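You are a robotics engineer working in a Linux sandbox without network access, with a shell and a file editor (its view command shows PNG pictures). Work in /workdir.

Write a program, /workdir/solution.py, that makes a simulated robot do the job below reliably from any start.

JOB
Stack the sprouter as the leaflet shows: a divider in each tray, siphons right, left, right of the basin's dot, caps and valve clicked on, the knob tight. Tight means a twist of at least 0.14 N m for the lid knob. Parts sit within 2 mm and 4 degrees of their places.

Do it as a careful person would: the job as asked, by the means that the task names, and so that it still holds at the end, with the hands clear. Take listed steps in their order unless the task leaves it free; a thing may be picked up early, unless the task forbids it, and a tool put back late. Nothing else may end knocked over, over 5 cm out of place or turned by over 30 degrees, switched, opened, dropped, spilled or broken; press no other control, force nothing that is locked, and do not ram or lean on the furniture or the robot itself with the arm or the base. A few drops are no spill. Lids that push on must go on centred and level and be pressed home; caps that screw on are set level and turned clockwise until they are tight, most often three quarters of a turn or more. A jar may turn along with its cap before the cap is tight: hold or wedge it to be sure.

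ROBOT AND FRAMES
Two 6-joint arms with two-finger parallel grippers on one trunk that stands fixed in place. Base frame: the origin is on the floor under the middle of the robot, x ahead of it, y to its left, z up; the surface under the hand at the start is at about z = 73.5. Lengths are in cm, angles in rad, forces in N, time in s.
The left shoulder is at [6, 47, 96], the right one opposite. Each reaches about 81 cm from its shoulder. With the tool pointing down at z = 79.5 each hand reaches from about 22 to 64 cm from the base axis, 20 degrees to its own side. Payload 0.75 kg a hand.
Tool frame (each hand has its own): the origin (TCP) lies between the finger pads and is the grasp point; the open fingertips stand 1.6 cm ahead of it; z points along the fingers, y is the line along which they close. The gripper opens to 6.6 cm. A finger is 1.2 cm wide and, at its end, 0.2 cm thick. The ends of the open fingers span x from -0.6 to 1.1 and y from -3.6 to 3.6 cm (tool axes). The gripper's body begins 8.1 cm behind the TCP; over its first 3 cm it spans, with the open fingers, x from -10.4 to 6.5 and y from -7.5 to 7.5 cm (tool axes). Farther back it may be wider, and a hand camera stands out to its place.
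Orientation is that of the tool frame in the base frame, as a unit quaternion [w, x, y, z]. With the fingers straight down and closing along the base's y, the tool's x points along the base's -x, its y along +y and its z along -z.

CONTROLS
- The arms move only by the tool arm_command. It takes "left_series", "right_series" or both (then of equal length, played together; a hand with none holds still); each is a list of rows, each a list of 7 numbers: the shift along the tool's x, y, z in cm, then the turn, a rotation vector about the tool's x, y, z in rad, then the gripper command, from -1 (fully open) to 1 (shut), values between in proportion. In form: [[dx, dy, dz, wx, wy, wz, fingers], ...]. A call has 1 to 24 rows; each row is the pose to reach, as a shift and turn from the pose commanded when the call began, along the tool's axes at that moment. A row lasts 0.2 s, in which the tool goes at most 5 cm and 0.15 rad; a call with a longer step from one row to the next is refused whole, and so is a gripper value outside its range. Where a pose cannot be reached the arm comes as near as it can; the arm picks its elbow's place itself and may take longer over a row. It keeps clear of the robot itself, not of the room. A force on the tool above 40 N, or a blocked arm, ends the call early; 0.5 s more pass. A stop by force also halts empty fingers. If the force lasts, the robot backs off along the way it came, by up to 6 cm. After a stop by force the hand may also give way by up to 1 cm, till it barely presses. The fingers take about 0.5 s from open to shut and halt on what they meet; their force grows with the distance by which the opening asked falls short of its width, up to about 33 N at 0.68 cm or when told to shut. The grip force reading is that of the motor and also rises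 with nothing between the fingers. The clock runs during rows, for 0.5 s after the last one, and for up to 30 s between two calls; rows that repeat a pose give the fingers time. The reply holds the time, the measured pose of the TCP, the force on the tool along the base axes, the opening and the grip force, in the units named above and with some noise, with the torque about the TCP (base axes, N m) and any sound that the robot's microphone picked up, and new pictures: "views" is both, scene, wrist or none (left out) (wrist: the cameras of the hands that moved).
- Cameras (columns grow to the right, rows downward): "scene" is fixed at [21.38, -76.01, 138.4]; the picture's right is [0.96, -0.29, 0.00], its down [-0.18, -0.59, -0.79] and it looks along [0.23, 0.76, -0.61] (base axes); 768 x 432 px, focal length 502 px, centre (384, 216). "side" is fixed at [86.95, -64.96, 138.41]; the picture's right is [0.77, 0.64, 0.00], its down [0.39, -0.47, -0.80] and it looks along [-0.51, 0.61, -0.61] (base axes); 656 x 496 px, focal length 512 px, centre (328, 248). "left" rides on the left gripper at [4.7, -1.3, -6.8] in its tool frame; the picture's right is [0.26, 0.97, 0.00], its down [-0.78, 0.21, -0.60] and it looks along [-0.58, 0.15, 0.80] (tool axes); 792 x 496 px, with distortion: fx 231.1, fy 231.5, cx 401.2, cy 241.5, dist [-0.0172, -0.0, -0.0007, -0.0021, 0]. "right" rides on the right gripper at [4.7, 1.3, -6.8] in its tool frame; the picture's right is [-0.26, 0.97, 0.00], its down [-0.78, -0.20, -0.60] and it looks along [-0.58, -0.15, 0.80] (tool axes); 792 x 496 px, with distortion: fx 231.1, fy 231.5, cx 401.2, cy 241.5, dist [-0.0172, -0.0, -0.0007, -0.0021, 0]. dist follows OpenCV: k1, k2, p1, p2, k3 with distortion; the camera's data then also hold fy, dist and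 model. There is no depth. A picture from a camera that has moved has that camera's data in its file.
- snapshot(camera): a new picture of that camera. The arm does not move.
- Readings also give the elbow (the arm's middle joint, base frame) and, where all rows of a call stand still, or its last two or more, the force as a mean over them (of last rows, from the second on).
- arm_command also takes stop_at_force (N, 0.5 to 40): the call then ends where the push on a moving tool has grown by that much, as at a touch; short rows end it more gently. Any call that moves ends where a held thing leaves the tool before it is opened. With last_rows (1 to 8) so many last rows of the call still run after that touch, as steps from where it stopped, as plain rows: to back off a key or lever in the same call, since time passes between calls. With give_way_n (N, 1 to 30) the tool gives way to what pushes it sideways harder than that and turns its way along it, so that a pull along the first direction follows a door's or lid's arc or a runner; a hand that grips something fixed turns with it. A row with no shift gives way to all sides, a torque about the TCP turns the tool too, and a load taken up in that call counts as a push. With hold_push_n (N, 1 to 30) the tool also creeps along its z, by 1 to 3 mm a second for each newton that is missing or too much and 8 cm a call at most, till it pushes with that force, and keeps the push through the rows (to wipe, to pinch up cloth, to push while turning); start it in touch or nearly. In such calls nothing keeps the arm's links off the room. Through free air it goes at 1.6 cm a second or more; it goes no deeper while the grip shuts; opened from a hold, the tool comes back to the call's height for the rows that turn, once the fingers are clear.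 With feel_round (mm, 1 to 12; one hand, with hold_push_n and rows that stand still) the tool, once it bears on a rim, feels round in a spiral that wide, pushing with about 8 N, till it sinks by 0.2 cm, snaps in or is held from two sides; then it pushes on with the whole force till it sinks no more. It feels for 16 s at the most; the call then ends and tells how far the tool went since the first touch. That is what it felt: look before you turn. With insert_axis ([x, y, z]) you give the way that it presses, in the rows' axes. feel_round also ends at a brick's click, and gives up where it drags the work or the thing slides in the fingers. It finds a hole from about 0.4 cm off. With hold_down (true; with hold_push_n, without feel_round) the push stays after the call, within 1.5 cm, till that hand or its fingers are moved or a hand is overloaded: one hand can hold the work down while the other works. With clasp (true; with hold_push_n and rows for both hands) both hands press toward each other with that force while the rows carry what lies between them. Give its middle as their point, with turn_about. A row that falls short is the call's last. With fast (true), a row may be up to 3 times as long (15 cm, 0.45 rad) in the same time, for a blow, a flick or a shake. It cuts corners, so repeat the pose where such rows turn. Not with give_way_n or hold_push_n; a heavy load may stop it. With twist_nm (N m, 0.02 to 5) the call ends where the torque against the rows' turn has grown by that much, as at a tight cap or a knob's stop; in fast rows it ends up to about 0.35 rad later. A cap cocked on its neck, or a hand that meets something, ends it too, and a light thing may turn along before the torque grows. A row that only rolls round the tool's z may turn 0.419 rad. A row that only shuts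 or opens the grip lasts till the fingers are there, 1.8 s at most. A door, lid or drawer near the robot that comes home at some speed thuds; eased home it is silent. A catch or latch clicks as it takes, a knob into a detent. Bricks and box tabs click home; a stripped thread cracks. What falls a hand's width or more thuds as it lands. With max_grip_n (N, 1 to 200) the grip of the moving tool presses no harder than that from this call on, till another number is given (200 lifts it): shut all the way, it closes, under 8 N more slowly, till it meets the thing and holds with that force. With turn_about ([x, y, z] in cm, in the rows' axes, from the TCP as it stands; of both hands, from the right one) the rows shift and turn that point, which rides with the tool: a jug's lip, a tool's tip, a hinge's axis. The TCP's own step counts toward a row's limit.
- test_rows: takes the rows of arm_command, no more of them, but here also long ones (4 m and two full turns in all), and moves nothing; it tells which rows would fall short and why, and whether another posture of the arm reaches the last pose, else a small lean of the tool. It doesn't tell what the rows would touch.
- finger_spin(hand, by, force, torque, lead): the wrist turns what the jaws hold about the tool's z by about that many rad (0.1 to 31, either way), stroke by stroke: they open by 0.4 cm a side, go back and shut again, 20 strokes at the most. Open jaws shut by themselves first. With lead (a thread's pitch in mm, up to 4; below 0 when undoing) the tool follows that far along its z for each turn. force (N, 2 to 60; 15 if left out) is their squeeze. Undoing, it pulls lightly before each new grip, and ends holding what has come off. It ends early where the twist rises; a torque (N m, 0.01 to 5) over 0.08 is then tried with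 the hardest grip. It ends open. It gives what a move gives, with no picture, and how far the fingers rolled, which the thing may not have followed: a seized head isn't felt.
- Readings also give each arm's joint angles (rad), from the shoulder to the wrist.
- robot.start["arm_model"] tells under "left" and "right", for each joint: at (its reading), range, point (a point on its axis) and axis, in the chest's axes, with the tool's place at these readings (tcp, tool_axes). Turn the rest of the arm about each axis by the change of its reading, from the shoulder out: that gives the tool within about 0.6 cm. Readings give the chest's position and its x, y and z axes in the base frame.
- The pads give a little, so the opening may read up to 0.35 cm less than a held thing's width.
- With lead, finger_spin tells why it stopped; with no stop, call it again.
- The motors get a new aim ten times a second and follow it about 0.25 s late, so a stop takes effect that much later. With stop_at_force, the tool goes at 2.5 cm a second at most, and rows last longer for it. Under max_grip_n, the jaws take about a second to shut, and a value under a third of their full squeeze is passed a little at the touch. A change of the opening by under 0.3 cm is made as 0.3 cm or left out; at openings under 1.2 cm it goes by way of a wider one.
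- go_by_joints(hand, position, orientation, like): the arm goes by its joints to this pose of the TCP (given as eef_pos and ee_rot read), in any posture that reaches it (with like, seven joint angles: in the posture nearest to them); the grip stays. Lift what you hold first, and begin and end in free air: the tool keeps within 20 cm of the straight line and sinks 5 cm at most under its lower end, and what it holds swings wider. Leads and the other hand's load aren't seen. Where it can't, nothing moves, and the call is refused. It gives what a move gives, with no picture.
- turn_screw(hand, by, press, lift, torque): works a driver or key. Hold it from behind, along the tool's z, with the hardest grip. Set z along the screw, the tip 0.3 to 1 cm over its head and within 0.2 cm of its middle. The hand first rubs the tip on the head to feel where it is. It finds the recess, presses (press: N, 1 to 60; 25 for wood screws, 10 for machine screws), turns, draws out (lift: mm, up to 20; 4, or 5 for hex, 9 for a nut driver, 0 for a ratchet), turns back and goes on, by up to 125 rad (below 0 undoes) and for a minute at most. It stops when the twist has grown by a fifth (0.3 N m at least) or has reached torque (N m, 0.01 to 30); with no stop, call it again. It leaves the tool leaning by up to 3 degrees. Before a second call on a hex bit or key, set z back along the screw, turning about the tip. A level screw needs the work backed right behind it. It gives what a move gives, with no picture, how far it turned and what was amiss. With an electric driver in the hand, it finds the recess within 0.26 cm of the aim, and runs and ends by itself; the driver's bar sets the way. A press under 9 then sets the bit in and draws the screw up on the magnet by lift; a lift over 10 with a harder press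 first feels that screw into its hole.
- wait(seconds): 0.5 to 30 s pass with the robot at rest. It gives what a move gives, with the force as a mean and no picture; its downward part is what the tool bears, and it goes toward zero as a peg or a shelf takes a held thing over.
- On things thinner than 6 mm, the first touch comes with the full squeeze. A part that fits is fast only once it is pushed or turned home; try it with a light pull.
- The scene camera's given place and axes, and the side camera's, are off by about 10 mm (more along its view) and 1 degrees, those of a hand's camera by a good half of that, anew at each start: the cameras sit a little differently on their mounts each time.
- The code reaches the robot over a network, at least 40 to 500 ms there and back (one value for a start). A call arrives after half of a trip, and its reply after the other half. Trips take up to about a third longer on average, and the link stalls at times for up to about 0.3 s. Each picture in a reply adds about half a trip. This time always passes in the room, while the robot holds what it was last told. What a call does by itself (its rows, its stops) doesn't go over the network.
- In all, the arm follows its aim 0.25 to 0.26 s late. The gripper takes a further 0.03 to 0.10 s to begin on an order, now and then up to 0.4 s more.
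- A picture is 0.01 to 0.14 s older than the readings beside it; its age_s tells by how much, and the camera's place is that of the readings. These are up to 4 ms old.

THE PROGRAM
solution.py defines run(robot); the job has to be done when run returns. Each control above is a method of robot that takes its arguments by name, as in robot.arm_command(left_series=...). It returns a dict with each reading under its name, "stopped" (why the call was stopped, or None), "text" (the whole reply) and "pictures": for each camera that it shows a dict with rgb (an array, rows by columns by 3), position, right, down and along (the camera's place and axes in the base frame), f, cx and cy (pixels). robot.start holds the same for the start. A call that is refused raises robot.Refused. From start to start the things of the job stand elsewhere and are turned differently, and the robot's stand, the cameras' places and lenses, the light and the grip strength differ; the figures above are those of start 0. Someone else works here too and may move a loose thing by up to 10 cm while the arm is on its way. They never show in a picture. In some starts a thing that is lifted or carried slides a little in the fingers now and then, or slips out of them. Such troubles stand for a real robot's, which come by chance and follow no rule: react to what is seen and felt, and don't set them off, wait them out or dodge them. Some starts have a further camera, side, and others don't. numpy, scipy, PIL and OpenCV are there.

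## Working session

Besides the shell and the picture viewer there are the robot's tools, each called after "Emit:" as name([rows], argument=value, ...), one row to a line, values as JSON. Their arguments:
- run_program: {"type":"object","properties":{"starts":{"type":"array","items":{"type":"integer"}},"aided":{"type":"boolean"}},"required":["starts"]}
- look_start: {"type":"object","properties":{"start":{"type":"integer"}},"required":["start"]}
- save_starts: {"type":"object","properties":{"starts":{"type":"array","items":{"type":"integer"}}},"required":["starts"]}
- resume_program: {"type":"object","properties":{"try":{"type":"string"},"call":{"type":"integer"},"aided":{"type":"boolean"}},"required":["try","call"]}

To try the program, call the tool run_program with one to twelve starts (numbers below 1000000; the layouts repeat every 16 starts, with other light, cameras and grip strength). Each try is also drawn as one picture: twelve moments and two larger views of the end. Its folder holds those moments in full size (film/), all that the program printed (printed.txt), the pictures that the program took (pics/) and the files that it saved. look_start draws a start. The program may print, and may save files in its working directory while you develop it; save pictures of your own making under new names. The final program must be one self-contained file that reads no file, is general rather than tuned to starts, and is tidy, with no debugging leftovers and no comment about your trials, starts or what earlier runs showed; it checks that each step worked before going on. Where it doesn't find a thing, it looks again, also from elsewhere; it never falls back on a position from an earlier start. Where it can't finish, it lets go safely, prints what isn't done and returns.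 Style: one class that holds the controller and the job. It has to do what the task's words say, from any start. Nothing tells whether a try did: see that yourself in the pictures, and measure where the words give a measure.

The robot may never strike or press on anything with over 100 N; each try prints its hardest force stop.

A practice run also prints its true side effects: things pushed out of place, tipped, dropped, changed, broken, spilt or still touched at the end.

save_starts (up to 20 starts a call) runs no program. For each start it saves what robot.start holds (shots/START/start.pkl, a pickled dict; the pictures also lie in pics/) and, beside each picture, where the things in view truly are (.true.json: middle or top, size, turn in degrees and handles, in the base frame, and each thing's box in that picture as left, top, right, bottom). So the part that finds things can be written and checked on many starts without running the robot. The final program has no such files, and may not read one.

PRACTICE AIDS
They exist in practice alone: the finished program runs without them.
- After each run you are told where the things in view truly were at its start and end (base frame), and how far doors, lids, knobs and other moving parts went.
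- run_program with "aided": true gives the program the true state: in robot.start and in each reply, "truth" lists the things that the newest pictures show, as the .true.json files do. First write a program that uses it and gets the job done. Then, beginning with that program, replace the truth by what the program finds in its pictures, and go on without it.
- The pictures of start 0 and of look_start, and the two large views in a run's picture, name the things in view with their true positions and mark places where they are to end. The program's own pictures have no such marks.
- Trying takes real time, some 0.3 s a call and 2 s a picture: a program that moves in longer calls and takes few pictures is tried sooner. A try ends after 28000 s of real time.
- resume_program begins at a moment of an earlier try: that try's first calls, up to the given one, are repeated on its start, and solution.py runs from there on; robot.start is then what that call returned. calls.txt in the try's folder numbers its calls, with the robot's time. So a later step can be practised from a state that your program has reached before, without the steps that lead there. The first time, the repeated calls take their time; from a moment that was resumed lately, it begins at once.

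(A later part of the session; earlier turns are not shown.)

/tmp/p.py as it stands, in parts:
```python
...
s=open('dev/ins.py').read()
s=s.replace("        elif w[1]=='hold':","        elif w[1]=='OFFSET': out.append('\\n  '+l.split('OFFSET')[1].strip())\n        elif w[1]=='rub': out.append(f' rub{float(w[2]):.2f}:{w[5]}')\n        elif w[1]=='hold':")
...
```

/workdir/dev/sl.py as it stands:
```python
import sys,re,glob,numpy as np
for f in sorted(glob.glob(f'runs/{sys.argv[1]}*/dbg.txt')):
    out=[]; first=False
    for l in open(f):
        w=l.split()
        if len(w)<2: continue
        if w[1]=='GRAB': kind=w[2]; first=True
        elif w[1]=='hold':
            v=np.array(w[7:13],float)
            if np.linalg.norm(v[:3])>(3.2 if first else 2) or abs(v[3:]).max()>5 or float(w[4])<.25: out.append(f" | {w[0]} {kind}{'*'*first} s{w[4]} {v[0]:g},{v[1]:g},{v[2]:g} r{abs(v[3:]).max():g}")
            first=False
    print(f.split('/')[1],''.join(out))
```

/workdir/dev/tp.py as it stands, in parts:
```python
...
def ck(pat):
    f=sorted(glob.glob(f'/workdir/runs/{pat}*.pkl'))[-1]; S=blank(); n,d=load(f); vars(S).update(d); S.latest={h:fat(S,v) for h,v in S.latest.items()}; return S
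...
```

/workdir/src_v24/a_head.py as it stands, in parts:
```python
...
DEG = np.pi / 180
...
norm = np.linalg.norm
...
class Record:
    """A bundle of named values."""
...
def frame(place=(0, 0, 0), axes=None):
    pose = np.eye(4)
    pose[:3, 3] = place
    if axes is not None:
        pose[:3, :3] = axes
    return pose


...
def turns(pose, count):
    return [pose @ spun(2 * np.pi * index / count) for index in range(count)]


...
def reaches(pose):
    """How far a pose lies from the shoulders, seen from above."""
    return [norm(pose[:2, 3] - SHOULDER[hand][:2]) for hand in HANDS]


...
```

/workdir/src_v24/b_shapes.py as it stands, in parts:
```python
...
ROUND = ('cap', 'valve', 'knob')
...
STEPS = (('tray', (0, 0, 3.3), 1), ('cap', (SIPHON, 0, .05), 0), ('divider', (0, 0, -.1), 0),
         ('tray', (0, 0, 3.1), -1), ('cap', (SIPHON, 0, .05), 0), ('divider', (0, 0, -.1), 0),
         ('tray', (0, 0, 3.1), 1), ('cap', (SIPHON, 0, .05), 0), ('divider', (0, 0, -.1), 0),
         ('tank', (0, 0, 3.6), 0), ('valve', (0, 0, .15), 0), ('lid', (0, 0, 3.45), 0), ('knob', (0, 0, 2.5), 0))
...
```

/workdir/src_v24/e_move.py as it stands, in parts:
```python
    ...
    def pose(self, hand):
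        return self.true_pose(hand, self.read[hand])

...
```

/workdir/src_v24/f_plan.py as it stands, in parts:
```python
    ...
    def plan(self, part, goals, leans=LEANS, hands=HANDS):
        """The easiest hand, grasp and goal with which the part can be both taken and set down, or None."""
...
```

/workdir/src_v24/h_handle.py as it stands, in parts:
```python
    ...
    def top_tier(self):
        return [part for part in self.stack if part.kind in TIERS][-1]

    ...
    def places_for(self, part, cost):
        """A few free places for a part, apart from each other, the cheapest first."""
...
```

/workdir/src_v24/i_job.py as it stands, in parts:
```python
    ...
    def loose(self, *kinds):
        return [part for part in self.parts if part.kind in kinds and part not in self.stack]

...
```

```bash
cd /workdir; cat dev/harness.py exp/x.py exp/e11.py; cat dev/ins.py dev/et.py
```

```text
import pickle, glob, time
np.set_printoptions(precision=2, suppress=True, linewidth=200)
NAME={'sprouter basin':'basin','seed tray':'tray','water tank':'tank','sprouter lid':'lid','tray divider':'divider','siphon cap':'cap','drip valve':'valve','lid knob':'knob'}
class Proxy:
    def __init__(s,r,n=0): s.r=r; s.n=n; s.start=r.start; s.Refused=r.Refused; s.log=[]
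    def __getattr__(s,k):
        f=getattr(s.r,k)
        def g(**a):
            s.n+=1; o=f(**a); s.log.append((s.n,k,{x:y for x,y in a.items() if 'series' not in x},{x:y for x,y in o.items() if x not in('pictures','truth')})); return o
        return g
class Pk(pickle.Pickler):
    def reducer_override(s,o):
        import types
        return (types.SimpleNamespace,(),dict(vars(o))) if isinstance(o,Record) else NotImplemented
class Un(pickle.Unpickler):
    def find_class(s,m,n): return Record if n=='SimpleNamespace' else super().find_class(m,n)
def dump(o,f): Pk(open(f,'wb')).dump(o)
def load(f): return Un(open(f,'rb')).load()
def slim(v):
    d=dict(vars(v)); d['layers']={}; d['clear']=None; d['rgb']=cv2.imencode('.png',v.rgb)[1] if v.rgb.ndim==3 else v.rgb; return Record(**d)
def fat(S,v):
    v=Record(**vars(v)); v.rgb=cv2.imdecode(v.rgb,1); S.place_view(v); return v
def save(S,name):
    d={k:v for k,v in vars(S).items() if k not in('robot','reply','latest','views')}
    d['latest']={h:slim(v) for h,v in S.latest.items()}
    key=f"{S.reply['clock']}_{S.reply['left_eef_pos'][0]}_{S.reply['right_eef_pos'][1]}"
    dump((S.robot.n,d),f'ck_{name}_{S.robot.n}_{key}.pkl')
def resume(cls,robot):
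    st=robot.start
    S=cls(Proxy(robot))
    if st['clock']==0: return S,False
    fs=sorted(glob.glob(f"/workdir/runs/*/ck_*_{st['left_eef_pos'][0]}_{st['right_eef_pos'][1]}.pkl"))
    if not fs:
        def miss(f):
            c,a,b=map(float,f[:-4].split('_')[-3:]); return abs(c-st['clock'])*.05+abs(a-st['left_eef_pos'][0])+abs(b-st['right_eef_pos'][1])
        fs=[min(glob.glob('/workdir/runs/*/ck_*.pkl'),key=miss)]; print('nearest checkpoint',fs,st['clock'])
    S.robot.n,d=load(fs[-1]); vars(S).update(d); S.latest={h:fat(S,v) for h,v in S.latest.items()}
    return S,True
def f6(a,b): return ' '.join(f'{x:g}' for x in six(a,b)+0.)
def six(a,b):
    return np.r_[(a[:3,3]-b[:3,3])*10,turn_of(a[:3,:3]@b[:3,:3].T)/DEG].round(1)
MOVES=[]; DBG=open('dbg.txt','w')
class X(Sprouter):
    def p(s,*a): print(getattr(s.robot,'n',0),*a,file=DBG,flush=True)
    def drive(s,h,*G,**k):
        q0=s.joints(h); a0=joints_for(h,s.aim[h])
        try: super().drive(h,*G,**k)
        finally: MOVES.append((s.robot.n,h,q0,a0,G[-1],joints_for(h,s.aim[h]),s.joints(h),0,six(s.pose(h),s.true_pose(h,None,joints=G[-1])),s.held[h] and s.held[h].kind))
    def view(s,h):
        v=super().view(h); v.n=s.robot.n; v.truth=s.reply.get('truth'); s.views.append(v); flush(s,12); return v
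    def note(s,r):
        super().note(r)
        t=' | '.join(l for l in r['text'].split('\n') if l and not l.startswith(('left_','right_','chest','clock','left j','right j','stops so far'))) if hasattr(s,'views') else ''
        if t: s.p('  >',t.replace('; the commanded pose is now the measured one','').replace(' tool went since the first touch','')[:400])
        return r
    def refine(s,kind,pose,views,*a,**k):
        f=super().refine(kind,pose,views,*a,**k)
        for v in views: v.items=[(kind,f.pose)]
        d=six(f.pose,pose)
        if kind in ROUND: d=np.r_[d[:3],round(np.arccos(min(1,abs(f.pose[:3,2]@pose[:3,2])))/DEG,1)]
        s.p(f'  fit {kind}/{len(views)} {f.support:.2f} seen {f.seen:.1f}:',' '.join(f'{x:g}' for x in d+0.)); return f
    def orient(s,part,views):
        a=part.pose; r=super().orient(part,views)
        if part.kind not in('tank','lid','divider') and (s.stack or len(views)<3): s.p('  orient',part.kind,r,np.round(getattr(s,'last_merits',0),2),'turned',round(norm(turn_of(a@inv(part.pose)))/DEG))
        return r
    def check_hold(s,h):
        part=s.held[h]; a=part.in_hand; super().check_hold(h); f=s.last_hold; del s.last_hold; s.views[-1].items=[(part.kind,f.pose)]
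        s.p(f'  hold w {s.opening(h)} {f.support:.2f} seen {f.seen:.1f}:',f6(inv(s.views[-1].tool)@f.pose,a))
    def surround(s,part,plan):
        T=plan.start@plan.grasp.pose; s.p('GRAB',part.kind,plan.hand,part.pose[:3,3].round(1),'lean',round(np.arccos(-T[2,2])/DEG),'to',getattr(plan,'goal',plan.start)[:3,3].round(1)); super().surround(part,plan); s.p('  miss',f6(s.pose(plan.hand),T))
    def true_near(s,kind,pose):
        T=[t for t in s.views[-1].truth or [] if NAME.get(t['name'])==kind]
        return min(T,key=lambda t:norm(t['centre']-pose[:3,3])) if T else None
    def hover(s,h,base,rel):
        super().hover(h,base,rel); part=s.held[h]; P=s.pose(h)@part.in_hand; a,b=s.true_near(part.kind,P),s.true_near(base.kind,base.pose)
        if a and b: s.p('  est-true',((P[:3,3]-base.pose[:3,3]-a['centre']+b['centre'])*10).round(1),'base',b['centre'],b['yaw'],b['tilt'])
    def enter(s,h,goal):
        part=s.held[h]; n=s.robot.n; s.p('  hover',f6(s.pose(h)@part.in_hand,goal)); r=super().enter(h,goal); s.p('  in',r,f6(s.pose(h)@part.in_hand,goal),'F',s.reply[h+'_force']); return r
    def rub(s,h,pt,r):
        a=s.pose(h); super().rub(h,pt,r); s.p('  rub',r,f6(s.pose(h),a),'F',s.reply[h+'_force'])
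    def push(s,h,F):
        a=s.pose(h); super().push(h,F); s.p('  push',F,f6(s.pose(h),a),'F',s.reply[h+'_force'])
    def check_seat(s,h,part,base,rel):
        s.last_off=None
        try: super().check_seat(h,part,base,rel)
        finally:
            a,b=s.true_near(part.kind,part.pose),s.true_near(base.kind,base.pose)
            if s.last_off is not None: s.p('  SEAT',part.kind,(abs(s.last_off[:,:2]).max(0)*10).round(1),(s.last_off[:,2].max()*10).round(1),*([(np.array(a['centre'])-b['centre']).round(1),a['yaw']-b['yaw'],a['tilt']] if a and b else []))
    def recognise(s,part,views):
        r=super().recognise(part,views); s.p('SEARCH',part.kind,r,part.pose[:3,3].round(1),part.pose[:3,2].round(2),[(t['centre'],t['tilt']) for t in views[-1].truth or [] if NAME.get(t['name'])==part.kind]); vars(s).pop('last_fits',0); return r
    def roll(s,h,angle,*a,**k):
        super().roll(h,angle,*a,**k); r=s.reply; s.p('  roll',round(angle,2),'q5',s.joints(h)[5].round(2),'z',s.pose(h)[2,3].round(2),'F',r[h+'_force'][2],'M',r[h+'_moment'][2]); return r
    def advance(s):
        try: super().advance()
        except Exception as e: s.p('MISHAP',repr(e)); raise
        finally: logs(s)
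        vars(s).pop('last_fits',0); save(s,s.stack[-1].kind+str(len(s.stack)) if s.stack else 'stock')
        if not s.stack: s.p('table',s.table,len(s.parts),'lost',[p.kind for p in s.lost],'sightings',len(s.last_misses))
def flush(S,keep):
    while len(S.views)>keep:
        with open('views.pkl','ab') as f: Pk(f).dump(slim(S.views.pop(0)))
def logs(S): dump((S.robot.log,S.mount,S.errors,S.gains),'log.pkl'); dump(MOVES,'moves.pkl')
def done(S): flush(S,0); logs(S)
def run(robot):
    S,res=resume(X,robot); S.views=[]
    try: job(S)
    except Exception:
        import traceback; S.p(traceback.format_exc()[-900:]); print('failed')
    finally: done(S)
def job(S):
    S.work(); S.withdraw(); S.p('END',S.tight,S.reply['clock'],'cpu',time.process_time(),S.left_to_do())
import sys,re,glob,numpy as np
kinds=sys.argv[2].split(',')
for f in sorted(glob.glob(f'runs/{sys.argv[1]}*/dbg.txt')):
    kind=None; out=[]
    for l in open(f):
        w=l.split()
        if len(w)<2: continue
        if w[1]=='GRAB': kind=w[2]; lean=re.search(r'lean (\d+)',l).group(1); hand=w[3][0]; et=None
        elif kind not in kinds: continue
        elif w[1]=='est-true': et=np.array(re.search(r'\[(.*?)\]',l).group(1).split(),float)
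        elif w[1]=='OFFSET': out.append('\n  '+l.split('OFFSET')[1].strip())
        elif w[1]=='rub': out.append(f' rub{float(w[2]):.2f}:{w[5]}')
        elif w[1]=='hold': sup=w[4]
        elif w[1]=='in':
            v=np.array(w[3:9],float); t=v[:2]-et[:2] if et is not None else v[:2]*np.nan
            out.append(f"\n {w[0]} {kind} {hand}{lean} sup {sup} {w[2][0]} est {v[0]:.1f},{v[1]:.1f} true {t[0]:.1f},{t[1]:.1f} z {v[2]:.1f} tilt {v[3]},{v[4]}")
        elif w[1]=='push' and kind!='knob': out.append(f" p{w[2]}:{w[5]}")
        elif 'snap' in l: out.append(' SNAP')
    print(f.split('/')[1],''.join(out))
import sys,re,glob,numpy as np,collections
D=collections.defaultdict(list)
for f in sorted(glob.glob(f'runs/{sys.argv[1]}*/dbg.txt')):
    for l in open(f):
        w=l.split()
        if len(w)<2: continue
        if w[1]=='GRAB': kind=w[2]; lean=re.search(r'lean (\d+)',l).group(1); hand=w[3]
        elif w[1]=='est-true':
            et=np.array(re.search(r'\[(.*?)\]',l).group(1).split(),float); b=np.array(re.findall(r'\[(.*?)\]',l)[1].split(','),float)
            r=b[:2]-[6,47 if hand=='left' else -47]; r/=np.linalg.norm(r)
            D[kind,hand,lean].append((et[:2]@r,np.cross(r,et[:2]),et[2]))
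for k in sorted(D):
    v=np.array(D[k]); print(*k,len(v),'radial/tang/z mean',v.mean(0).round(2),'sd',v.std(0).round(2))
```

```bash
cd /workdir; sed -n '/^383 /,/^422 /p' runs/024_start18/dbg.txt | cut -c1-220; sed -n '383,393p' runs/024_start18/calls.txt | cut -c1-260
```

```text
383   fit lid/2 0.75 seen 1.8: -0.3 0 -0.8 0.2 -0.2 -0.1
383 GRAB lid right [ 55.7 -16.3  75.7] lean 10 to [36.7 -2.6 92. ]
385   fit lid/1 0.87 seen 0.7: -0.3 0.3 0.2 -0.1 -0.3 0.1
388   miss 0.5 0 0.8 -0.2 -0.2 -0.3
390   hold w 2.09 0.86 seen 0.6: 0.2 0 -0.3 0 -0.4 -0.1
391   > stopped in row 5 (right hand): the held thing left the tool
391 MISHAP Mishap('the arm was stopped')
391 MISHAP Mishap('the lid is not where it was')
399   fit lid/3 0.10 seen 2.2: -14.7 -4.1 5.9 7.8 4.6 0.4
399 SEARCH lid True [ 56.  -15.6  75.8] [0.01 0.12 0.99] [([56.4, -15.5, 75.7], 6)]
402   fit lid/2 0.77 seen 1.8: -0.5 -0.2 -0.7 0.3 -0.2 0
402 GRAB lid right [ 55.9 -15.7  75.7] lean 10 to [36.7 -2.6 92. ]
404   fit lid/1 0.89 seen 0.7: -0.2 0.1 -0.3 0.2 -0.3 0
405   miss -0.4 0 0.1 0.2 0 0.1
407   hold w 2.09 0.87 seen 0.6: 0.5 -0.1 0.2 0.2 -0.4 0.3
410   fit tank/2 0.74 seen 1.0: 1 0.4 0.2 -0.1 -0.1 0.3
410   hold w 2.09 0.87 seen 0.6: 0 0 0 0.1 0 0
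412   hold w 2.09 0.90 seen 0.6: 0.1 0 0 0 -0.1 0.1
412   est-true [-0.5 -0.6  0.5] base [37.2, -2.4, 88.6] 91.0 0
412   hover -0.4 -0.6 16 0.8 -0.8 0.1
415   in True -0.5 -0.2 -1.1 -0.2 0.1 0.2 F [-6.3, -8.4, 6.9]
420   fit lid/2 0.73 seen 1.7: -0.7 0.6 0.1 0.1 0.1 0.1
420   SEAT lid [0.8 0.7] 0.3 [-0.1  0.   3.4] -270.0 0
422   fit knob/2 0.48 seen 2.0: -1.3 0.1 -0.4 0.9
383 846.7 s arm_command
384 848.0 s arm_command
385 849.8 s arm_command
386 851.7 s arm_command
387 852.9 s arm_command
388 854.1 s arm_command
389 855.5 s arm_command
390 857.5 s arm_command
391 859.7 s arm_command
392 861.2 s arm_command
393 863.6 s arm_command
```

```bash
cd /workdir; python3 dev/ins.py 024 cap | cut -c1-150; python3 dev/et.py 024 | grep "cap\|valve\|knob"; python3 dev/sl.py 024 | cut -c1-170
```

```text
024_start18 
 153 cap r0 sup 0.45 T est 0.1,0.5 true -0.6,0.6 z -2.4 tilt -0.6,0.2 p10:0 p16:-0.1 SNAP p22:-1.6 rub0.20:-2.9
 227 cap r0 sup 0.43 T est -0.2,0.5 true -0.5,0.8 z -2.4 tilt 0.1,0.6 p10:-0.1 p16:0 SNAP p22:-1.3 rub0.20:-6.2
 303 cap r0 sup 0.47 T est 0.5,0.5 true -0.2,1.0 z -1.8 tilt -0.8,0.1 p10:0 p16:-0.2 SNAP p22:-1.1
024_start19 
 155 cap r0 sup 0.45 T est -0.1,-0.6 true 0.1,0.6 z -2.4 tilt -1.2,-0.2 p10:0.1 SNAP p16:-0.7
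 229 cap r0 sup 0.42 T est 0.1,1.2 true 0.4,0.3 z -0.9 tilt 0.4,0.9 p10:0.2 p16:-0.4 SNAP p22:-1.1
 297 cap r0 sup 0.44 T est 0.0,0.8 true 0.5,1.7 z -2.5 tilt -0.3,0.2 p10:0 p16:-0.1 SNAP p22:-1.1
024_start20 
 125 cap r0 sup 0.50 T est 0.8,0.9 true 0.9,1.7 z -2.3 tilt 0.3,0.8 p10:0 p16:-0.1 SNAP p22:-1.3
 198 cap r0 sup 0.42 T est 0.3,-0.9 true 0.1,-0.3 z -3.0 tilt 0.3,0.6 p10:-0.1 p16:-0.1 SNAP p22:-1.3 rub0.20:-6.3
 274 cap r0 sup 0.46 T est 0.4,0.2 true 0.1,-0.8 z -2.5 tilt -0.2,0.7 p10:0 p16:-0.1 SNAP p22:-1.4
024_start21  rub0.20:-5.5
 161 cap r0 sup 0.44 T est -0.2,-1.0 true -0.2,-0.8 z -1.6 tilt -2.0,-0.2 p10:0 p16:0 SNAP p22:-0.9
 232 cap r0 sup 0.49 T est 0.6,0.9 true 1.1,0.4 z -1.3 tilt -0.1,-0.3 p10:0 p16:-0.2 SNAP p22:-1.2
 303 cap r0 sup 0.45 T est 0.7,0.9 true 1.5,0.4 z -2.0 tilt -1.3,-0.5 p10:0 p16:-0.1 SNAP p22:-0.8
024_start23  rub0.20:-5.9
 179 cap r0 sup 0.33 T est 0.5,1.2 true 1.1,-0.2 z -0.8 tilt 0.1,-0.1 p10:-0.1 p16:0 SNAP p22:-0.9
 250 cap r0 sup 0.44 T est 0.8,0.0 true 1.4,-1.1 z -2.3 tilt 0.9,0.5 p10:-0.1 p16:-0.3 SNAP p22:-0.6
 321 cap r0 sup 0.39 T est 1.1,1.8 true 1.9,0.7 z -0.9 tilt -1.6,-0.6 p10:0 p16:-0.1 SNAP p22:-1
024_start27  rub0.20:-4.8
 132 cap l12 sup 0.41 T est 0.3,-0.1 true 0.9,-0.3 z -1.6 tilt 1.6,1.8 p10:-0.2 p16:-0.2 SNAP p22:-1 rub0.20:-4.2
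 203 cap l24 sup 0.34 T est 0.7,-1.0 true 0.6,0.9 z -0.7 tilt 2.8,-0.5 p10:0 p16:-0.1 SNAP p22:-1.1
 277 cap r24 sup 0.52 T est 0.2,0.3 true 0.4,0.0 z 0.0 tilt -0.6,0.4 p10:-0.1 p16:-0.1 p22:-0.3 p28:-0.5 p33:-0.3 p10:-0.2 p16:-0.2 SNAP p22:-0.9
024_start28  rub0.20:-6
 119 cap r0 sup 0.42 T est -0.4,-0.8 true -0.1,-0.8 z -2.9 tilt -0.3,0.2 p10:0 p16:0 SNAP p22:-0.7 rub0.20:-5.3
 197 cap r0 sup 0.42 T est 1.7,0.5 true 0.7,0.0 z -2.3 tilt 0.3,0.4 p10:0 p16:0 SNAP p22:-0.9 rub0.20:-5.3
 291 cap r0 sup 0.48 T est 0.8,0.0 true 0.2,-0.1 z -2.2 tilt 0.0,0.2 p10:-0.1 p16:-0.2 SNAP p22:-0.6
024_start29 
 153 cap r0 sup 0.32 T est 1.0,-0.1 true 1.1,-0.3 z -1.7 tilt 0.6,-0.2 p10:-0.3 p16:-0.1 SNAP p22:-0.8 rub0.20:-5
 222 cap r12 sup 0.43 T est 1.0,-0.4 true 0.5,-0.4 z -3.0 tilt -0.1,-0.4 p10:-0.1 p16:-0.2 SNAP p22:-0.8 rub0.20:-5.1
 292 cap r0 sup 0.35 T est 1.9,0.1 true 1.9,0.3 z -1.5 tilt -0.6,0.2 p10:-0.1 p16:-0.1 SNAP p22:-0.8
024_start38 
 162 cap r0 sup 0.32 T est 0.2,1.0 true 0.4,1.1 z -1.4 tilt -1.2,-1.0 p10:0 p16:-0.1 SNAP p22:-1.1
 231 cap r0 sup 0.50 T est 0.6,0.8 true 0.2,1.2 z -1.9 tilt -0.2,-0.1 p10:-0.1 p16:-0.2 SNAP p22:-0.7 rub0.20:-5.4
 305 cap r0 sup 0.36 T est -0.1,0.6 true 0.4,-0.2 z -1.7 tilt -1.0,-0.3 p10:0 p16:-0.1 SNAP p22:-1
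024_start43 
 142 cap l12 sup 0.41 T est 0.5,-0.3 true 0.9,-0.3 z -2.1 tilt 0.5,0.5 p10:-0.1 p16:-0.1 SNAP p22:-1.2 rub0.20:-4.8
 217 cap l24 sup 0.38 T est 0.2,-1.7 true 0.9,0.4 z -0.8 tilt 1.6,-0.6 p10:-0.2 p16:-0.1 SNAP p22:-1.1 rub0.20:0.2
 287 cap r24 sup 0.59 F est -0.3,1.0 true 0.0,2.0 z 9.0 tilt -2.3,-0.7 rub0.20:0.2
 294 cap r24 sup 0.58 F est 1.4,0.5 true 1.7,1.3 z 8.9 tilt 0.0,-0.1 rub0.20:0.1
 303 cap r24 sup 0.58 F est 1.8,1.8 true 2.5,3.8 z 9.4 tilt 0.3,-0.4 rub0.20:-0.2
 314 cap r24 sup 0.56 F est 1.9,1.9 true 2.5,3.5 z 9.8 tilt 0.7,0.3 rub0.20:-0.2
 325 cap r24 sup 0.63 F est 1.3,0.9 true 2.3,2.8 z 10.1 tilt 1.3,1.2 rub0.20:-0.1
 333 cap r24 sup 0.61 F est 0.6,-0.2 true 0.3,1.6 z 6.1 tilt -1.3,-0.5 rub0.20:0.1
 356 cap r24 sup 0.64 F est 1.4,2.4 true 1.3,3.9 z 8.9 tilt -2.1,-0.1 rub0.20:0
 364 cap r24 sup 0.63 F est 1.2,0.9 true 0.9,1.9 z 9.4 tilt 0.0,0.3 rub0.20:-0.2
 373 cap r24 sup 0.64 F est 1.2,1.6 true 1.3,2.9 z 9.0 tilt -0.1,-0.6 rub0.20:-0.1
 384 cap r24 sup 0.65 F est 0.5,1.1 true 0.6,2.6 z 9.5 tilt 0.5,0.5 rub0.20:-0.2
 392 cap r24 sup 0.64 F est 1.6,1.4 true 0.8,2.9 z 9.7 tilt 0.8,0.8
 403 cap r24 sup 0.63 T est 0.5,0.0 true 1.0,1.3 z 3.5 tilt -0.3,0.4 p10:0 p16:0 p22:-0.1 p28:-0.2 p33:-0.2 p10:-0.2 p16:-0.2 SNAP p22:-0.9
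cap left 12 2 radial/tang/z mean [-0.39 -0.33 -0.6 ] sd [0.14 0.02 0.4 ]
cap left 24 2 radial/tang/z mean [ 1.39 -1.47  0.55] sd [0.17 0.38 0.15]
cap right 0 23 radial/tang/z mean [ 0.08  0.11 -0.49] sd [0.56 0.64 0.71]
cap right 12 1 radial/tang/z mean [ 0.23 -0.44 -1.5 ] sd [0. 0. 0.]
cap right 24 13 radial/tang/z mean [-1.25 -0.41 -0.86] sd [0.58 0.45 0.45]
knob left 24 2 radial/tang/z mean [-0.77 -0.41 -0.25] sd [0.19 0.66 0.15]
knob right 0 7 radial/tang/z mean [ 0.32  0.09 -0.13] sd [0.64 0.5  0.58]
knob right 12 1 radial/tang/z mean [-0.02 -1.03  0.1 ] sd [0. 0. 0.]
valve right 0 7 radial/tang/z mean [-0.01  0.19 -1.37] sd [0.22 0.55 0.59]
valve right 12 1 radial/tang/z mean [-0.12 -0.63 -0.5 ] sd [0. 0. 0.]
valve right 24 2 radial/tang/z mean [-0.13  0.05 -2.85] sd [0.05 0.58 0.55]
024_start18  | 218 cap s0.21 -0.4,0,1.4 r1.4 | 247 divider s0.81 0,0,2.3 r0.3 | 271 tray s0.77 1.2,0,13.6 r0.8
024_start19  | 218 cap* s0.51 1.7,0,-3.4 r3.6
024_start20  | 242 tray s0.77 0,0,5 r0.4 | 360 lid s0.82 -0.1,0,4.3 r3
024_start21  | 252 divider s0.88 0.4,0,2.2 r0.2
024_start23 
024_start27  | 364 valve s0.42 -1.2,0,2.2 r1.6
024_start28  | 91 tray s0.56 -1.3,0,3.6 r0.9 | 167 tray s0.71 -0.1,0,5.1 r0.4 | 236 divider* s0.65 4.2,0,-0.9 r1
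024_start29 
024_start38  | 112 valve* s0.50 -2.2,0,-2.5 r0.3 | 132 tray* s0.67 -0.8,0,7 r0.1 | 136 tray s0.62 -0.2,0,7.7 r0.1 | 180 divider s0.87 0.5,0,2.5 r0.3 | 276 tray s0.68 -0.2
024_start43 /workdir/dev/et.py:11: DeprecationWarning: Arrays of 2-dimensional vectors are deprecated. Use arrays of 3-dimensional vectors instead. (deprecated in NumPy 2.0)
  D[kind,hand,lean].append((et[:2]@r,np.cross(r,et[:2]),et[2]))
```

```bash
cd /workdir; grep -l "left the tool" runs/*/dbg.txt; ls runs | wc -l; grep -c END runs/*/dbg.txt | grep -c ":1"; cat runs/024_start18/printed.txt | tail -5 | cut -c1-300; ls runs/024_start18 | head -40
```

```text
runs/024_start18/dbg.txt
80
39
Mishap: the basin is not where it was
Mishap: the arm was stopped
Mishap: the lid is not where it was
calls.txt
ck_basin1_71_196.1_36.69_-44.74.pkl
ck_cap3_159_386.7_28.44_-4.46.pkl
ck_cap6_233_540.9_28.46_0.81.pkl
ck_cap9_309_694.3_28.51_-4.36.pkl
ck_divider10_330_737.7_28.5_-1.87.pkl
ck_divider4_180_430.2_28.43_-2.19.pkl
ck_divider7_257_587.7_28.46_-2.02.pkl
ck_knob14_444_969.6_28.44_-4.98.pkl
ck_knob14_538_1204.3_28.44_-2.37.pkl
ck_lid13_420_926.1_28.44_-1.98.pkl
ck_stock_38_110.9_27.77_-45.12.pkl
ck_tank11_356_791.3_36.78_-44.78.pkl
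ck_tray2_134_338.2_36.92_-44.76.pkl
ck_tray5_205_483.8_36.81_-44.71.pkl
ck_tray8_280_636.2_36.41_-44.71.pkl
ck_valve12_381_840.1_28.45_-1.62.pkl
dbg.txt
film
film.png
log.pkl
moves.pkl
pics
printed.txt
solution.py
views.pkl
```

```bash
cd /workdir; cat dev/tp.py; cat dev/t51.py; cat dev/ed.py; ls -d runs/02[0-4]* | tr '\n' ' '
```

```text
exec(open('/workdir/dev/off.py').read()); exec(open('/workdir/dev/harness.py').read())
def ck(pat):
    f=sorted(glob.glob(f'/workdir/runs/{pat}*.pkl'))[-1]; S=blank(); n,d=load(f); vars(S).update(d); S.latest={h:fat(S,v) for h,v in S.latest.items()}; return S
if __name__=='__main__':
  for s in (0,1,2,9,13,15):
    S=ck(f'012_start{s}/ck_stock'); B=S.parts[0]; t=time.time()
    F=S.free_places('basin',[p for p in S.parts if p.kind in('basin','lid')],.8); G=min(F,key=lambda P:max(norm(P[:2,3]-SHOULDER[h][:2]) for h in HANDS))
    print(s,len(F),G[:3,3],heading(G[:3,0])/DEG,[round(norm(G[:2,3]-SHOULDER[h][:2])) for h in HANDS],round(time.time()-t,2),S.table, B.pose[:3,3],heading(B.pose[:3,0])/DEG)
def views_of(S,run,lo=0,hi=1e9):
    out=[]
    with open(f'/workdir/runs/{run}/views.pkl','rb') as f:
        while True:
            try: v=Un(f).load()
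            except EOFError: break
            if v.n>hi: break
            if v.n>=lo: out.append(fat(S,v))
    return out
__name__='x'
exec(open('/workdir/dev/tp.py').read())
def shift(s,part,goals,leans=LEANS):
    p=s.plan(part,goals,leans)
    print('   shift',part.kind,len(goals),p and (p.hand,p.goal[:3,3],round(heading(p.goal[:3,0])/DEG),round(p.cost,1)))
    if p: part.pose=p.goal
Sprouter.shift=shift
for dy,yaw in ((0,0),(1,0),(3,0),(0,16),(1,16),(6,0)):
  for kind,place in (('divider',(0,0,-.1)),('cap',(-SIPHON,0,0)),('lid',(0,0,13))):
    S=ck('023_start27/ck_cap3'); tray=S.stack[1]
    S.place_part(tray,frame((0,dy,0))@tray.pose@spun(yaw*DEG))
    d=min(S.loose(kind),key=lambda p:-p.pose[1,3]); G=turns(tray.pose@frame(place),{'divider':2,'cap':12,'lid':4}[kind]); t=time.time()
    p=S.plan(d,G)
    if not p: S.relay(d,G); p=S.plan(d,G)
    print(dy,yaw,kind,p and f'{p.hand} {np.arccos(-(p.goal@p.grasp.pose)[2,2])/DEG:.0f}({p.cost:.0f})',round(time.time()-t,1))
def sub(f,a,b,cnt=1):
    f='/workdir/'+f; s=open(f).read(); assert a in s,(f,a[:60]); open(f,'w').write(s.replace(a,b,cnt))
def between(f,a,b,new):
    f='/workdir/'+f; s=open(f).read(); i=s.index(a); j=s.index(b,i) if b else len(s); open(f,'w').write(s[:i]+new+s[j:])
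runs/020_start1 runs/020_start2 runs/020_start3 runs/020_start4 runs/020_start5 runs/020_start6 runs/020_start7 runs/020_start8 runs/021_start6 runs/022_start0 runs/022_start10 runs/022_start11 runs/022_start12 runs/022_start13 runs/022_start14 runs/022_start15 runs/022_start6 runs/022_start9 runs/023_start16 runs/023_start17 runs/023_start22 runs/023_start24 runs/023_start25 runs/023_start26 runs/023_start27 runs/023_start29 runs/023_start30 runs/023_start31 runs/024_start18 runs/024_start19 runs/024_start20 runs/024_start21 runs/024_start23 runs/024_start27 runs/024_start28 runs/024_start29 runs/024_start38 runs/024_start43 
```

```bash
cd /workdir; export OMP_NUM_THREADS=1 OPENBLAS_NUM_THREADS=1; cat > dev/t52.py <<'E'
__name__='x'
exec(open('/workdir/dev/tp.py').read())
import sys,os
runs=sorted(glob.glob('/workdir/runs/02[34]_*'),key=lambda r:int(r.split('start')[1])%16)
for r in runs:
    r=os.path.basename(r); out=[]
    for n,(kind,place,side) in enumerate(STEPS,1):
        pat=f'{r}/ck_'+(['basin']+[s[0] for s in STEPS])[n-1]+f'{n}_'
        if not glob.glob(f'/workdir/runs/{pat}*'): continue
        S=ck(pat); base=S.top_tier()
        goals=turns(base.pose@frame(place),12 if kind in ROUND else 2 if kind=='divider' else 4)
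        if side: goals=[max(goals,key=lambda pose:side*pose[:3,0]@S.stack[0].pose[:3,0])]
        part=min(S.loose(kind),key=lambda part:norm(part.pose[:2,3]-base.pose[:2,3]))
        p=S.plan(part,goals)
        out.append(kind[0]+(f'{p.hand[0].upper()}{np.arccos(-(p.goal@p.grasp.pose)[2,2])/DEG:.0f}:{p.cost:.1f}' if p else '--'))
    print(int(r.split('start')[1])%16,*out,flush=True)
E
python3 dev/t52.py
```

```text
0 tL0:0.2 cR0:0.0 dR12:0.4 tL0:0.0 cR0:0.0 dR0:0.0 tL0:0.0 cR0:0.0 dR12:0.4 tL0:0.0 vR0:0.0 lL12:0.4 kR0:0.1
1 tL0:0.0 cR0:0.1 dR12:0.6 tL0:0.0 cR11:1.1 dR12:0.6 tL0:0.0 cR0:0.2 dR12:0.9 tL0:0.0 vR12:0.4 lR12:0.8 kR24:1.4
2 tL0:0.0 cR0:0.0 dR0:0.0 tL12:0.5 cR0:0.0 dR0:0.0 tL0:0.0 cR0:0.0 dR0:0.0 tL0:0.0 vR0:0.0 lR12:0.4 kR0:0.3
3 tL0:0.0 cR0:0.0 dR12:0.4 tL12:0.5 cR0:0.0 dR12:0.4 tL0:0.0 cR0:0.0 dR12:0.4 tL0:0.0 vR0:0.0 lR0:0.1 kR0:0.0
4 tL0:0.0 cR0:0.0 dR12:0.4 tL0:0.1 cR0:0.0 dR12:0.4 tL0:0.0 cR0:0.0 dR12:0.4 tL0:0.0 vR0:0.0 lR0:0.0 kR0:0.0
5 tL0:0.0 cR0:0.0 dR12:0.4 tL0:0.1 cR0:0.0 dR12:0.4 tL0:0.0 cR0:0.0 dR12:0.4 tL0:0.0 vR0:0.0 lR0:0.0 kR0:0.0
6 tL0:0.2 cR1:0.0 dR12:0.5 tL0:1.8 cR0:0.0 dR0:0.0 tL0:0.2 cR0:0.0 dR12:0.4 tL12:0.4 vR0:0.0 lR0:0.4 kR0:0.1
6 tL0:0.1 cR0:0.0 dR12:0.4 tL12:0.9 cR2:0.1 dR0:0.0 tL0:0.0 cR0:0.0 dR12:0.4 tL0:0.1 vR0:0.0 lR12:0.4 kR0:0.1
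7 tL0:0.1 cR0:0.0 dR12:0.4 tL0:0.0 cR0:0.0 dR12:0.4 tL0:0.0 cR0:0.0 dR12:0.4 tL0:0.0 vR0:0.0 lR12:0.4 kR0:0.0
8 tL0:0.0 cR0:0.4 dR12:0.8 tL0:0.2 cR24:1.5 dR12:1.0 tL12:0.5 cR12:0.4 dR24:1.6 tL0:0.0 vR12:0.9 lR24:1.9 kR24:1.4
9 tL0:0.0 cR0:0.0 dR12:0.4 tL0:0.0 cR0:0.0 dR12:0.4 tL0:0.0 cR0:0.0 dR12:0.4 tL0:0.0 vR0:0.0 lR0:0.0 kR0:0.1
10 tL0:0.0 cR0:0.0 dR12:0.4 tL0:0.2 cR0:0.0 dR12:0.4 tL0:0.5 cR0:0.0 dR12:0.4 tL0:0.0 vR0:0.0 lR0:0.0 kR1:0.0
11 tL0:0.0 cL12:0.5 dR24:2.4 tL0:0.0 cL24:1.6 dR24:2.4 tL0:0.0 cR24:1.5 dR24:2.9 tL0:0.0 vR24:1.6 lR24:2.0 kL24:1.6
11 tL0:0.0 cL12:0.5 dR24:2.5 tL0:0.0 cL24:1.6 dR24:2.7 tL0:0.0 cR24:1.5 dR24:3.3 tL0:0.0 vR24:1.7 lR24:2.1 kL24:1.6
11 tL0:0.0 cL12:0.5 d--
12 tL0:0.1 cR0:0.0 dR12:0.4 tL0:0.1 cR0:0.0 dR12:0.4 tL0:0.0 cR0:0.0 dR12:0.4 tL0:0.0 vR0:0.0 lR0:0.0 kR0:0.0
13 tL0:0.1 cR0:0.0 dR0:0.4 tL0:0.0 cR12:0.4 dR12:0.4 tL0:0.0 cR0:0.0 dR12:0.4 tL0:0.0 vR12:0.4 lL24:1.7 kR12:0.7
13
14 tL0:0.1 cR0:0.0 dR12:0.4 tL0:0.0 cR0:0.0 dR0:0.0 tL0:0.7 cR0:0.0 dR12:0.4 tL0:0.0 vR0:0.0 lR0:0.1 kR0:0.2
15 tL0:0.4 cR0:0.0 dR12:0.4 tL0:0.0 cR0:0.1 dR0:0.0 tL0:0.7 cR0:0.0 dR12:0.4 tL0:0.0 vR0:0.0 lR0:0.3 kR12:0.4
```

```bash
cd /workdir; export OMP_NUM_THREADS=1 OPENBLAS_NUM_THREADS=1; cat > dev/t53.py <<'E'
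__name__='x'
exec(open('/workdir/dev/tp.py').read())
import sys,os
for r in ('023_start24','023_start17','024_start27','024_start29'):
    for n,(kind,place,side) in enumerate(STEPS,1):
        if kind not in ROUND: continue
        pat=f'{r}/ck_'+(['basin']+[s[0] for s in STEPS])[n-1]+f'{n}_'
        S=ck(pat); base=S.top_tier()
        goals=turns(base.pose@frame(place),12)
        part=min(S.loose(kind),key=lambda part:norm(part.pose[:2,3]-base.pose[:2,3]))
        p=S.plan(part,goals); t=time.time()
        d=lambda p:f'{p.hand[0].upper()}{np.arccos(-(p.goal@p.grasp.pose)[2,2])/DEG:.0f}:{p.cost:.1f}' if p else '--'
        places=S.places_for(part,lambda pose:max(reaches(pose)))
        P=[S.plan(Record(kind=kind,pose=pose),goals) for pose in places]
        print(r,kind,part.pose[:2,3],goals[0][:3,3],np.round(reaches(goals[0])),d(p),'|',*[d(q) for q in P],round(time.time()-t,1),flush=True)
E
python3 dev/t53.py; python3 dev/ins.py 023_start24 cap,valve,knob | cut -c1-150;  python3 dev/ins.py 022_start8 cap,valve,knob | cut -c1-150; python3 dev/ins.py 020_start8 cap,valve,knob | cut -c1-150
```

```text
023_start24 cap [ 44.06 -14.43] [39.14  1.11 78.75] [57. 58.] R0:0.4 | L24:3.2 R0:0.4 R0:0.4 L0:0.0 L12:0.5 L24:1.7 R0:0.4 R12:0.4 L0:0.0 L0:0.2 0.2
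023_start24 cap [ 44.4  -19.42] [39.12  6.83 81.91] [52. 63.] R24:1.5 | R24:6.5 R24:1.5 R24:1.5 L0:0.0 -- L36:3.5 R24:1.5 R24:1.5 L0:0.0 L0:0.1 0.4
023_start24 cap [ 39.15 -24.56] [39.13  1.26 84.98] [56. 59.] R12:0.4 | R24:3.2 R12:0.4 R12:0.4 L24:1.5 -- L36:3.6 R12:0.4 R12:0.4 L12:0.4 L24:1.6 0.4
023_start24 valve [ 43.9 -28.5] [39.23  4.14 88.7 ] [54. 61.] R12:0.9 | R36:10.1 R12:0.9 R12:0.9 L24:1.5 -- L36:3.5 R12:0.9 R12:0.9 L24:1.5 R12:0.9 0.5
023_start24 knob [ 38.9  -19.21] [39.28  4.14 94.42] [54. 61.] R24:1.4 | R24:7.7 R24:1.4 R24:1.5 -- L24:9.2 L24:1.5 R24:1.4 R24:1.4 L24:1.5 L36:3.6 0.5
023_start17 cap [40.03 -6.59] [34.08  2.82 78.93] [52. 57.] R0:0.1 | R0:0.1 L12:0.5 R0:0.1 R0:0.1 L12:0.8 L0:0.1 L0:0.0 L12:0.4 L24:1.8 L0:0.0 0.1
023_start17 cap [ 39.84 -11.62] [33.95  8.33 82.01] [48. 62.] R11:1.1 | L11:0.4 L2:0.6 R11:1.1 L11:0.9 L11:0.8 L2:0.1 R11:1.1 L2:0.0 L11:0.4 L23:1.8 0.2
023_start17 cap [ 39.67 -16.63] [34.09  2.7  85.17] [52. 57.] R0:0.2 | R0:0.2 R36:4.2 R0:0.2 R0:0.2 L12:0.8 L24:1.9 R0:0.2 L12:0.4 L12:0.4 L24:1.8 0.4
023_start17 valve [ 36.88 -24.45] [33.95  5.51 88.88] [50. 59.] R12:0.4 | R12:0.4 R24:1.9 R12:0.4 R12:0.4 L12:0.8 L36:3.4 R12:0.4 L24:1.5 L12:0.4 L24:1.7 0.4
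023_start17 knob [ 34.16 -16.85] [33.83  5.79 94.64] [50. 60.] R24:1.4 | R24:1.4 L36:3.5 R24:1.4 R24:1.4 L12:0.8 L36:3.4 R24:1.4 R24:1.4 L12:0.4 L12:0.4 0.5
024_start27 cap [41.07 -3.21] [35.09  8.15 78.95] [49. 62.] L12:0.5 | L0:0.1 L12:0.5 L12:0.5 L12:0.9 L0:0.3 R12:1.3 L0:0.0 L12:0.6 R12:1.3 L24:1.6 0.2
024_start27 cap [40.56 -8.18] [33.73 13.49 82.04] [43. 67.] L24:1.6 | L0:0.1 L12:0.4 L12:0.5 L12:1.0 L24:1.5 L0:0.3 L24:1.8 L0:0.0 L12:0.6 R24:2.0 0.2
024_start27 cap [ 40.02 -13.18] [35.09  8.13 85.1 ] [49. 62.] R24:1.5 | L0:0.2 L12:0.5 L12:0.5 L12:1.0 R24:1.5 R24:1.5 L0:0.5 R24:1.5 R24:1.5 L24:1.5 0.3
024_start27 valve [ 33.61 -21.18] [34.43 10.86 88.77] [46. 64.] R24:1.6 | L0:0.2 L12:0.5 L12:0.5 L12:1.0 L12:1.0 L24:1.6 L24:1.6 R24:1.6 R24:1.6 L24:1.5 0.3
024_start27 knob [ 30.57 -13.12] [34.26 10.74 94.68] [46. 64.] L24:1.6 | L0:0.3 L12:0.5 L12:0.6 L24:1.5 L24:1.5 L24:1.8 L0:0.4 R36:3.3 R36:3.3 R36:3.3 0.3
024_start29 cap [41.69 -7.25] [33.06  1.31 78.82] [53. 55.] R0:0.0 | L0:0.3 R0:0.0 R0:0.0 L0:0.0 R0:0.0 L0:0.0 L0:0.0 L0:0.0 R0:0.0 L0:0.1 0.1
024_start29 cap [ 41.4  -17.27] [32.99  6.88 81.87] [48. 60.] R12:0.4 | L0:0.3 R12:0.4 R12:0.4 L0:0.0 R12:0.4 L0:0.0 L0:0.0 L0:0.0 R12:0.4 L0:0.0 0.1
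024_start29 cap [ 41.37 -22.1 ] [33.07  1.33 84.94] [53. 55.] R0:0.0 | -- R12:0.4 R0:0.0 L12:0.5 R0:0.0 L12:0.4 L12:0.4 L12:0.4 R0:0.0 L0:0.1 0.4
024_start29 valve [ 40.88 -12.38] [33.02  4.15 88.65] [51. 58.] R12:0.4 | R24:3.4 R12:0.4 R12:0.4 L24:1.5 R12:0.4 L24:1.5 R12:0.4 L24:1.5 L24:1.5 R12:0.4 0.5
024_start29 knob [ 35.8  -24.99] [33.16  4.36 94.56] [51. 58.] R12:0.7 | R24:1.9 R12:0.7 L12:0.8 L24:1.5 R12:0.7 R12:0.7 L12:0.4 L12:0.4 L24:1.7 L12:0.4 0.3
023_start24  rub0.20:-3.5
 157 cap r0 sup 0.34 T est 1.3,0.9 true 0.7,1.3 z -2.3 tilt -0.1,-0.1 p10:-0.2 p16:-0.1 SNAP p22:-0.9 rub0.20:-7.2
 233 cap r24 sup 0.44 T est 1.6,1.0 true 2.2,2.1 z -0.5 tilt 0.6,0.1 p10:-0.8 p16:-0.1 SNAP p22:-1.1
 298 cap r12 sup 0.40 T est 0.3,0.2 true 0.2,-0.4 z -1.5 tilt -0.5,0.0 p10:-0.1 p16:-0.1 SNAP p22:-1.2 rub0.20:-3.4
 373 valve r12 sup 0.43 T est 0.5,0.6 true 0.4,0.7 z 0.7 tilt -0.3,-0.3 p10:-1.1 p16:-0.1 SNAP p22:-5.2 rub0.20:-5.2
 419 knob r24 sup 0.45 T est 0.9,0.2 true 0.9,-0.2 z -0.2 tilt -0.9,0.5
020_start8 
 197 cap r0 sup 0.43 F est -0.1,-0.1 true -1.0,-0.6 z 7.2 tilt -0.1,0.0
 203 cap r0 sup 0.38 T est -0.7,-1.5 true -1.4,-1.0 z 0.6 tilt -0.9,0.4 p10:-1 p16:-1.4 SNAP p22:-1.3
 273 cap r12 sup 0.50 T est -0.3,-1.7 true -1.0,-1.6 z -1.3 tilt -0.2,0.4 p10:-0.1 p16:-0.1 SNAP p22:-1.1
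 344 cap r12 sup 0.36 T est -0.2,-0.8 true -0.3,-0.5 z -1.7 tilt -0.8,0.7 p10:0 p16:-0.2 SNAP p22:-0.9
 424 valve r12 sup 0.47 T est 0.1,0.6 true 0.4,0.9 z 2.1 tilt -0.4,0.2 p10:-0.9 p16:-1.6 SNAP p22:-5.4
 469 knob r24 sup 0.47 T est 0.1,0.8 true 0.1,1.2 z -0.8 tilt -0.4,0.2
```

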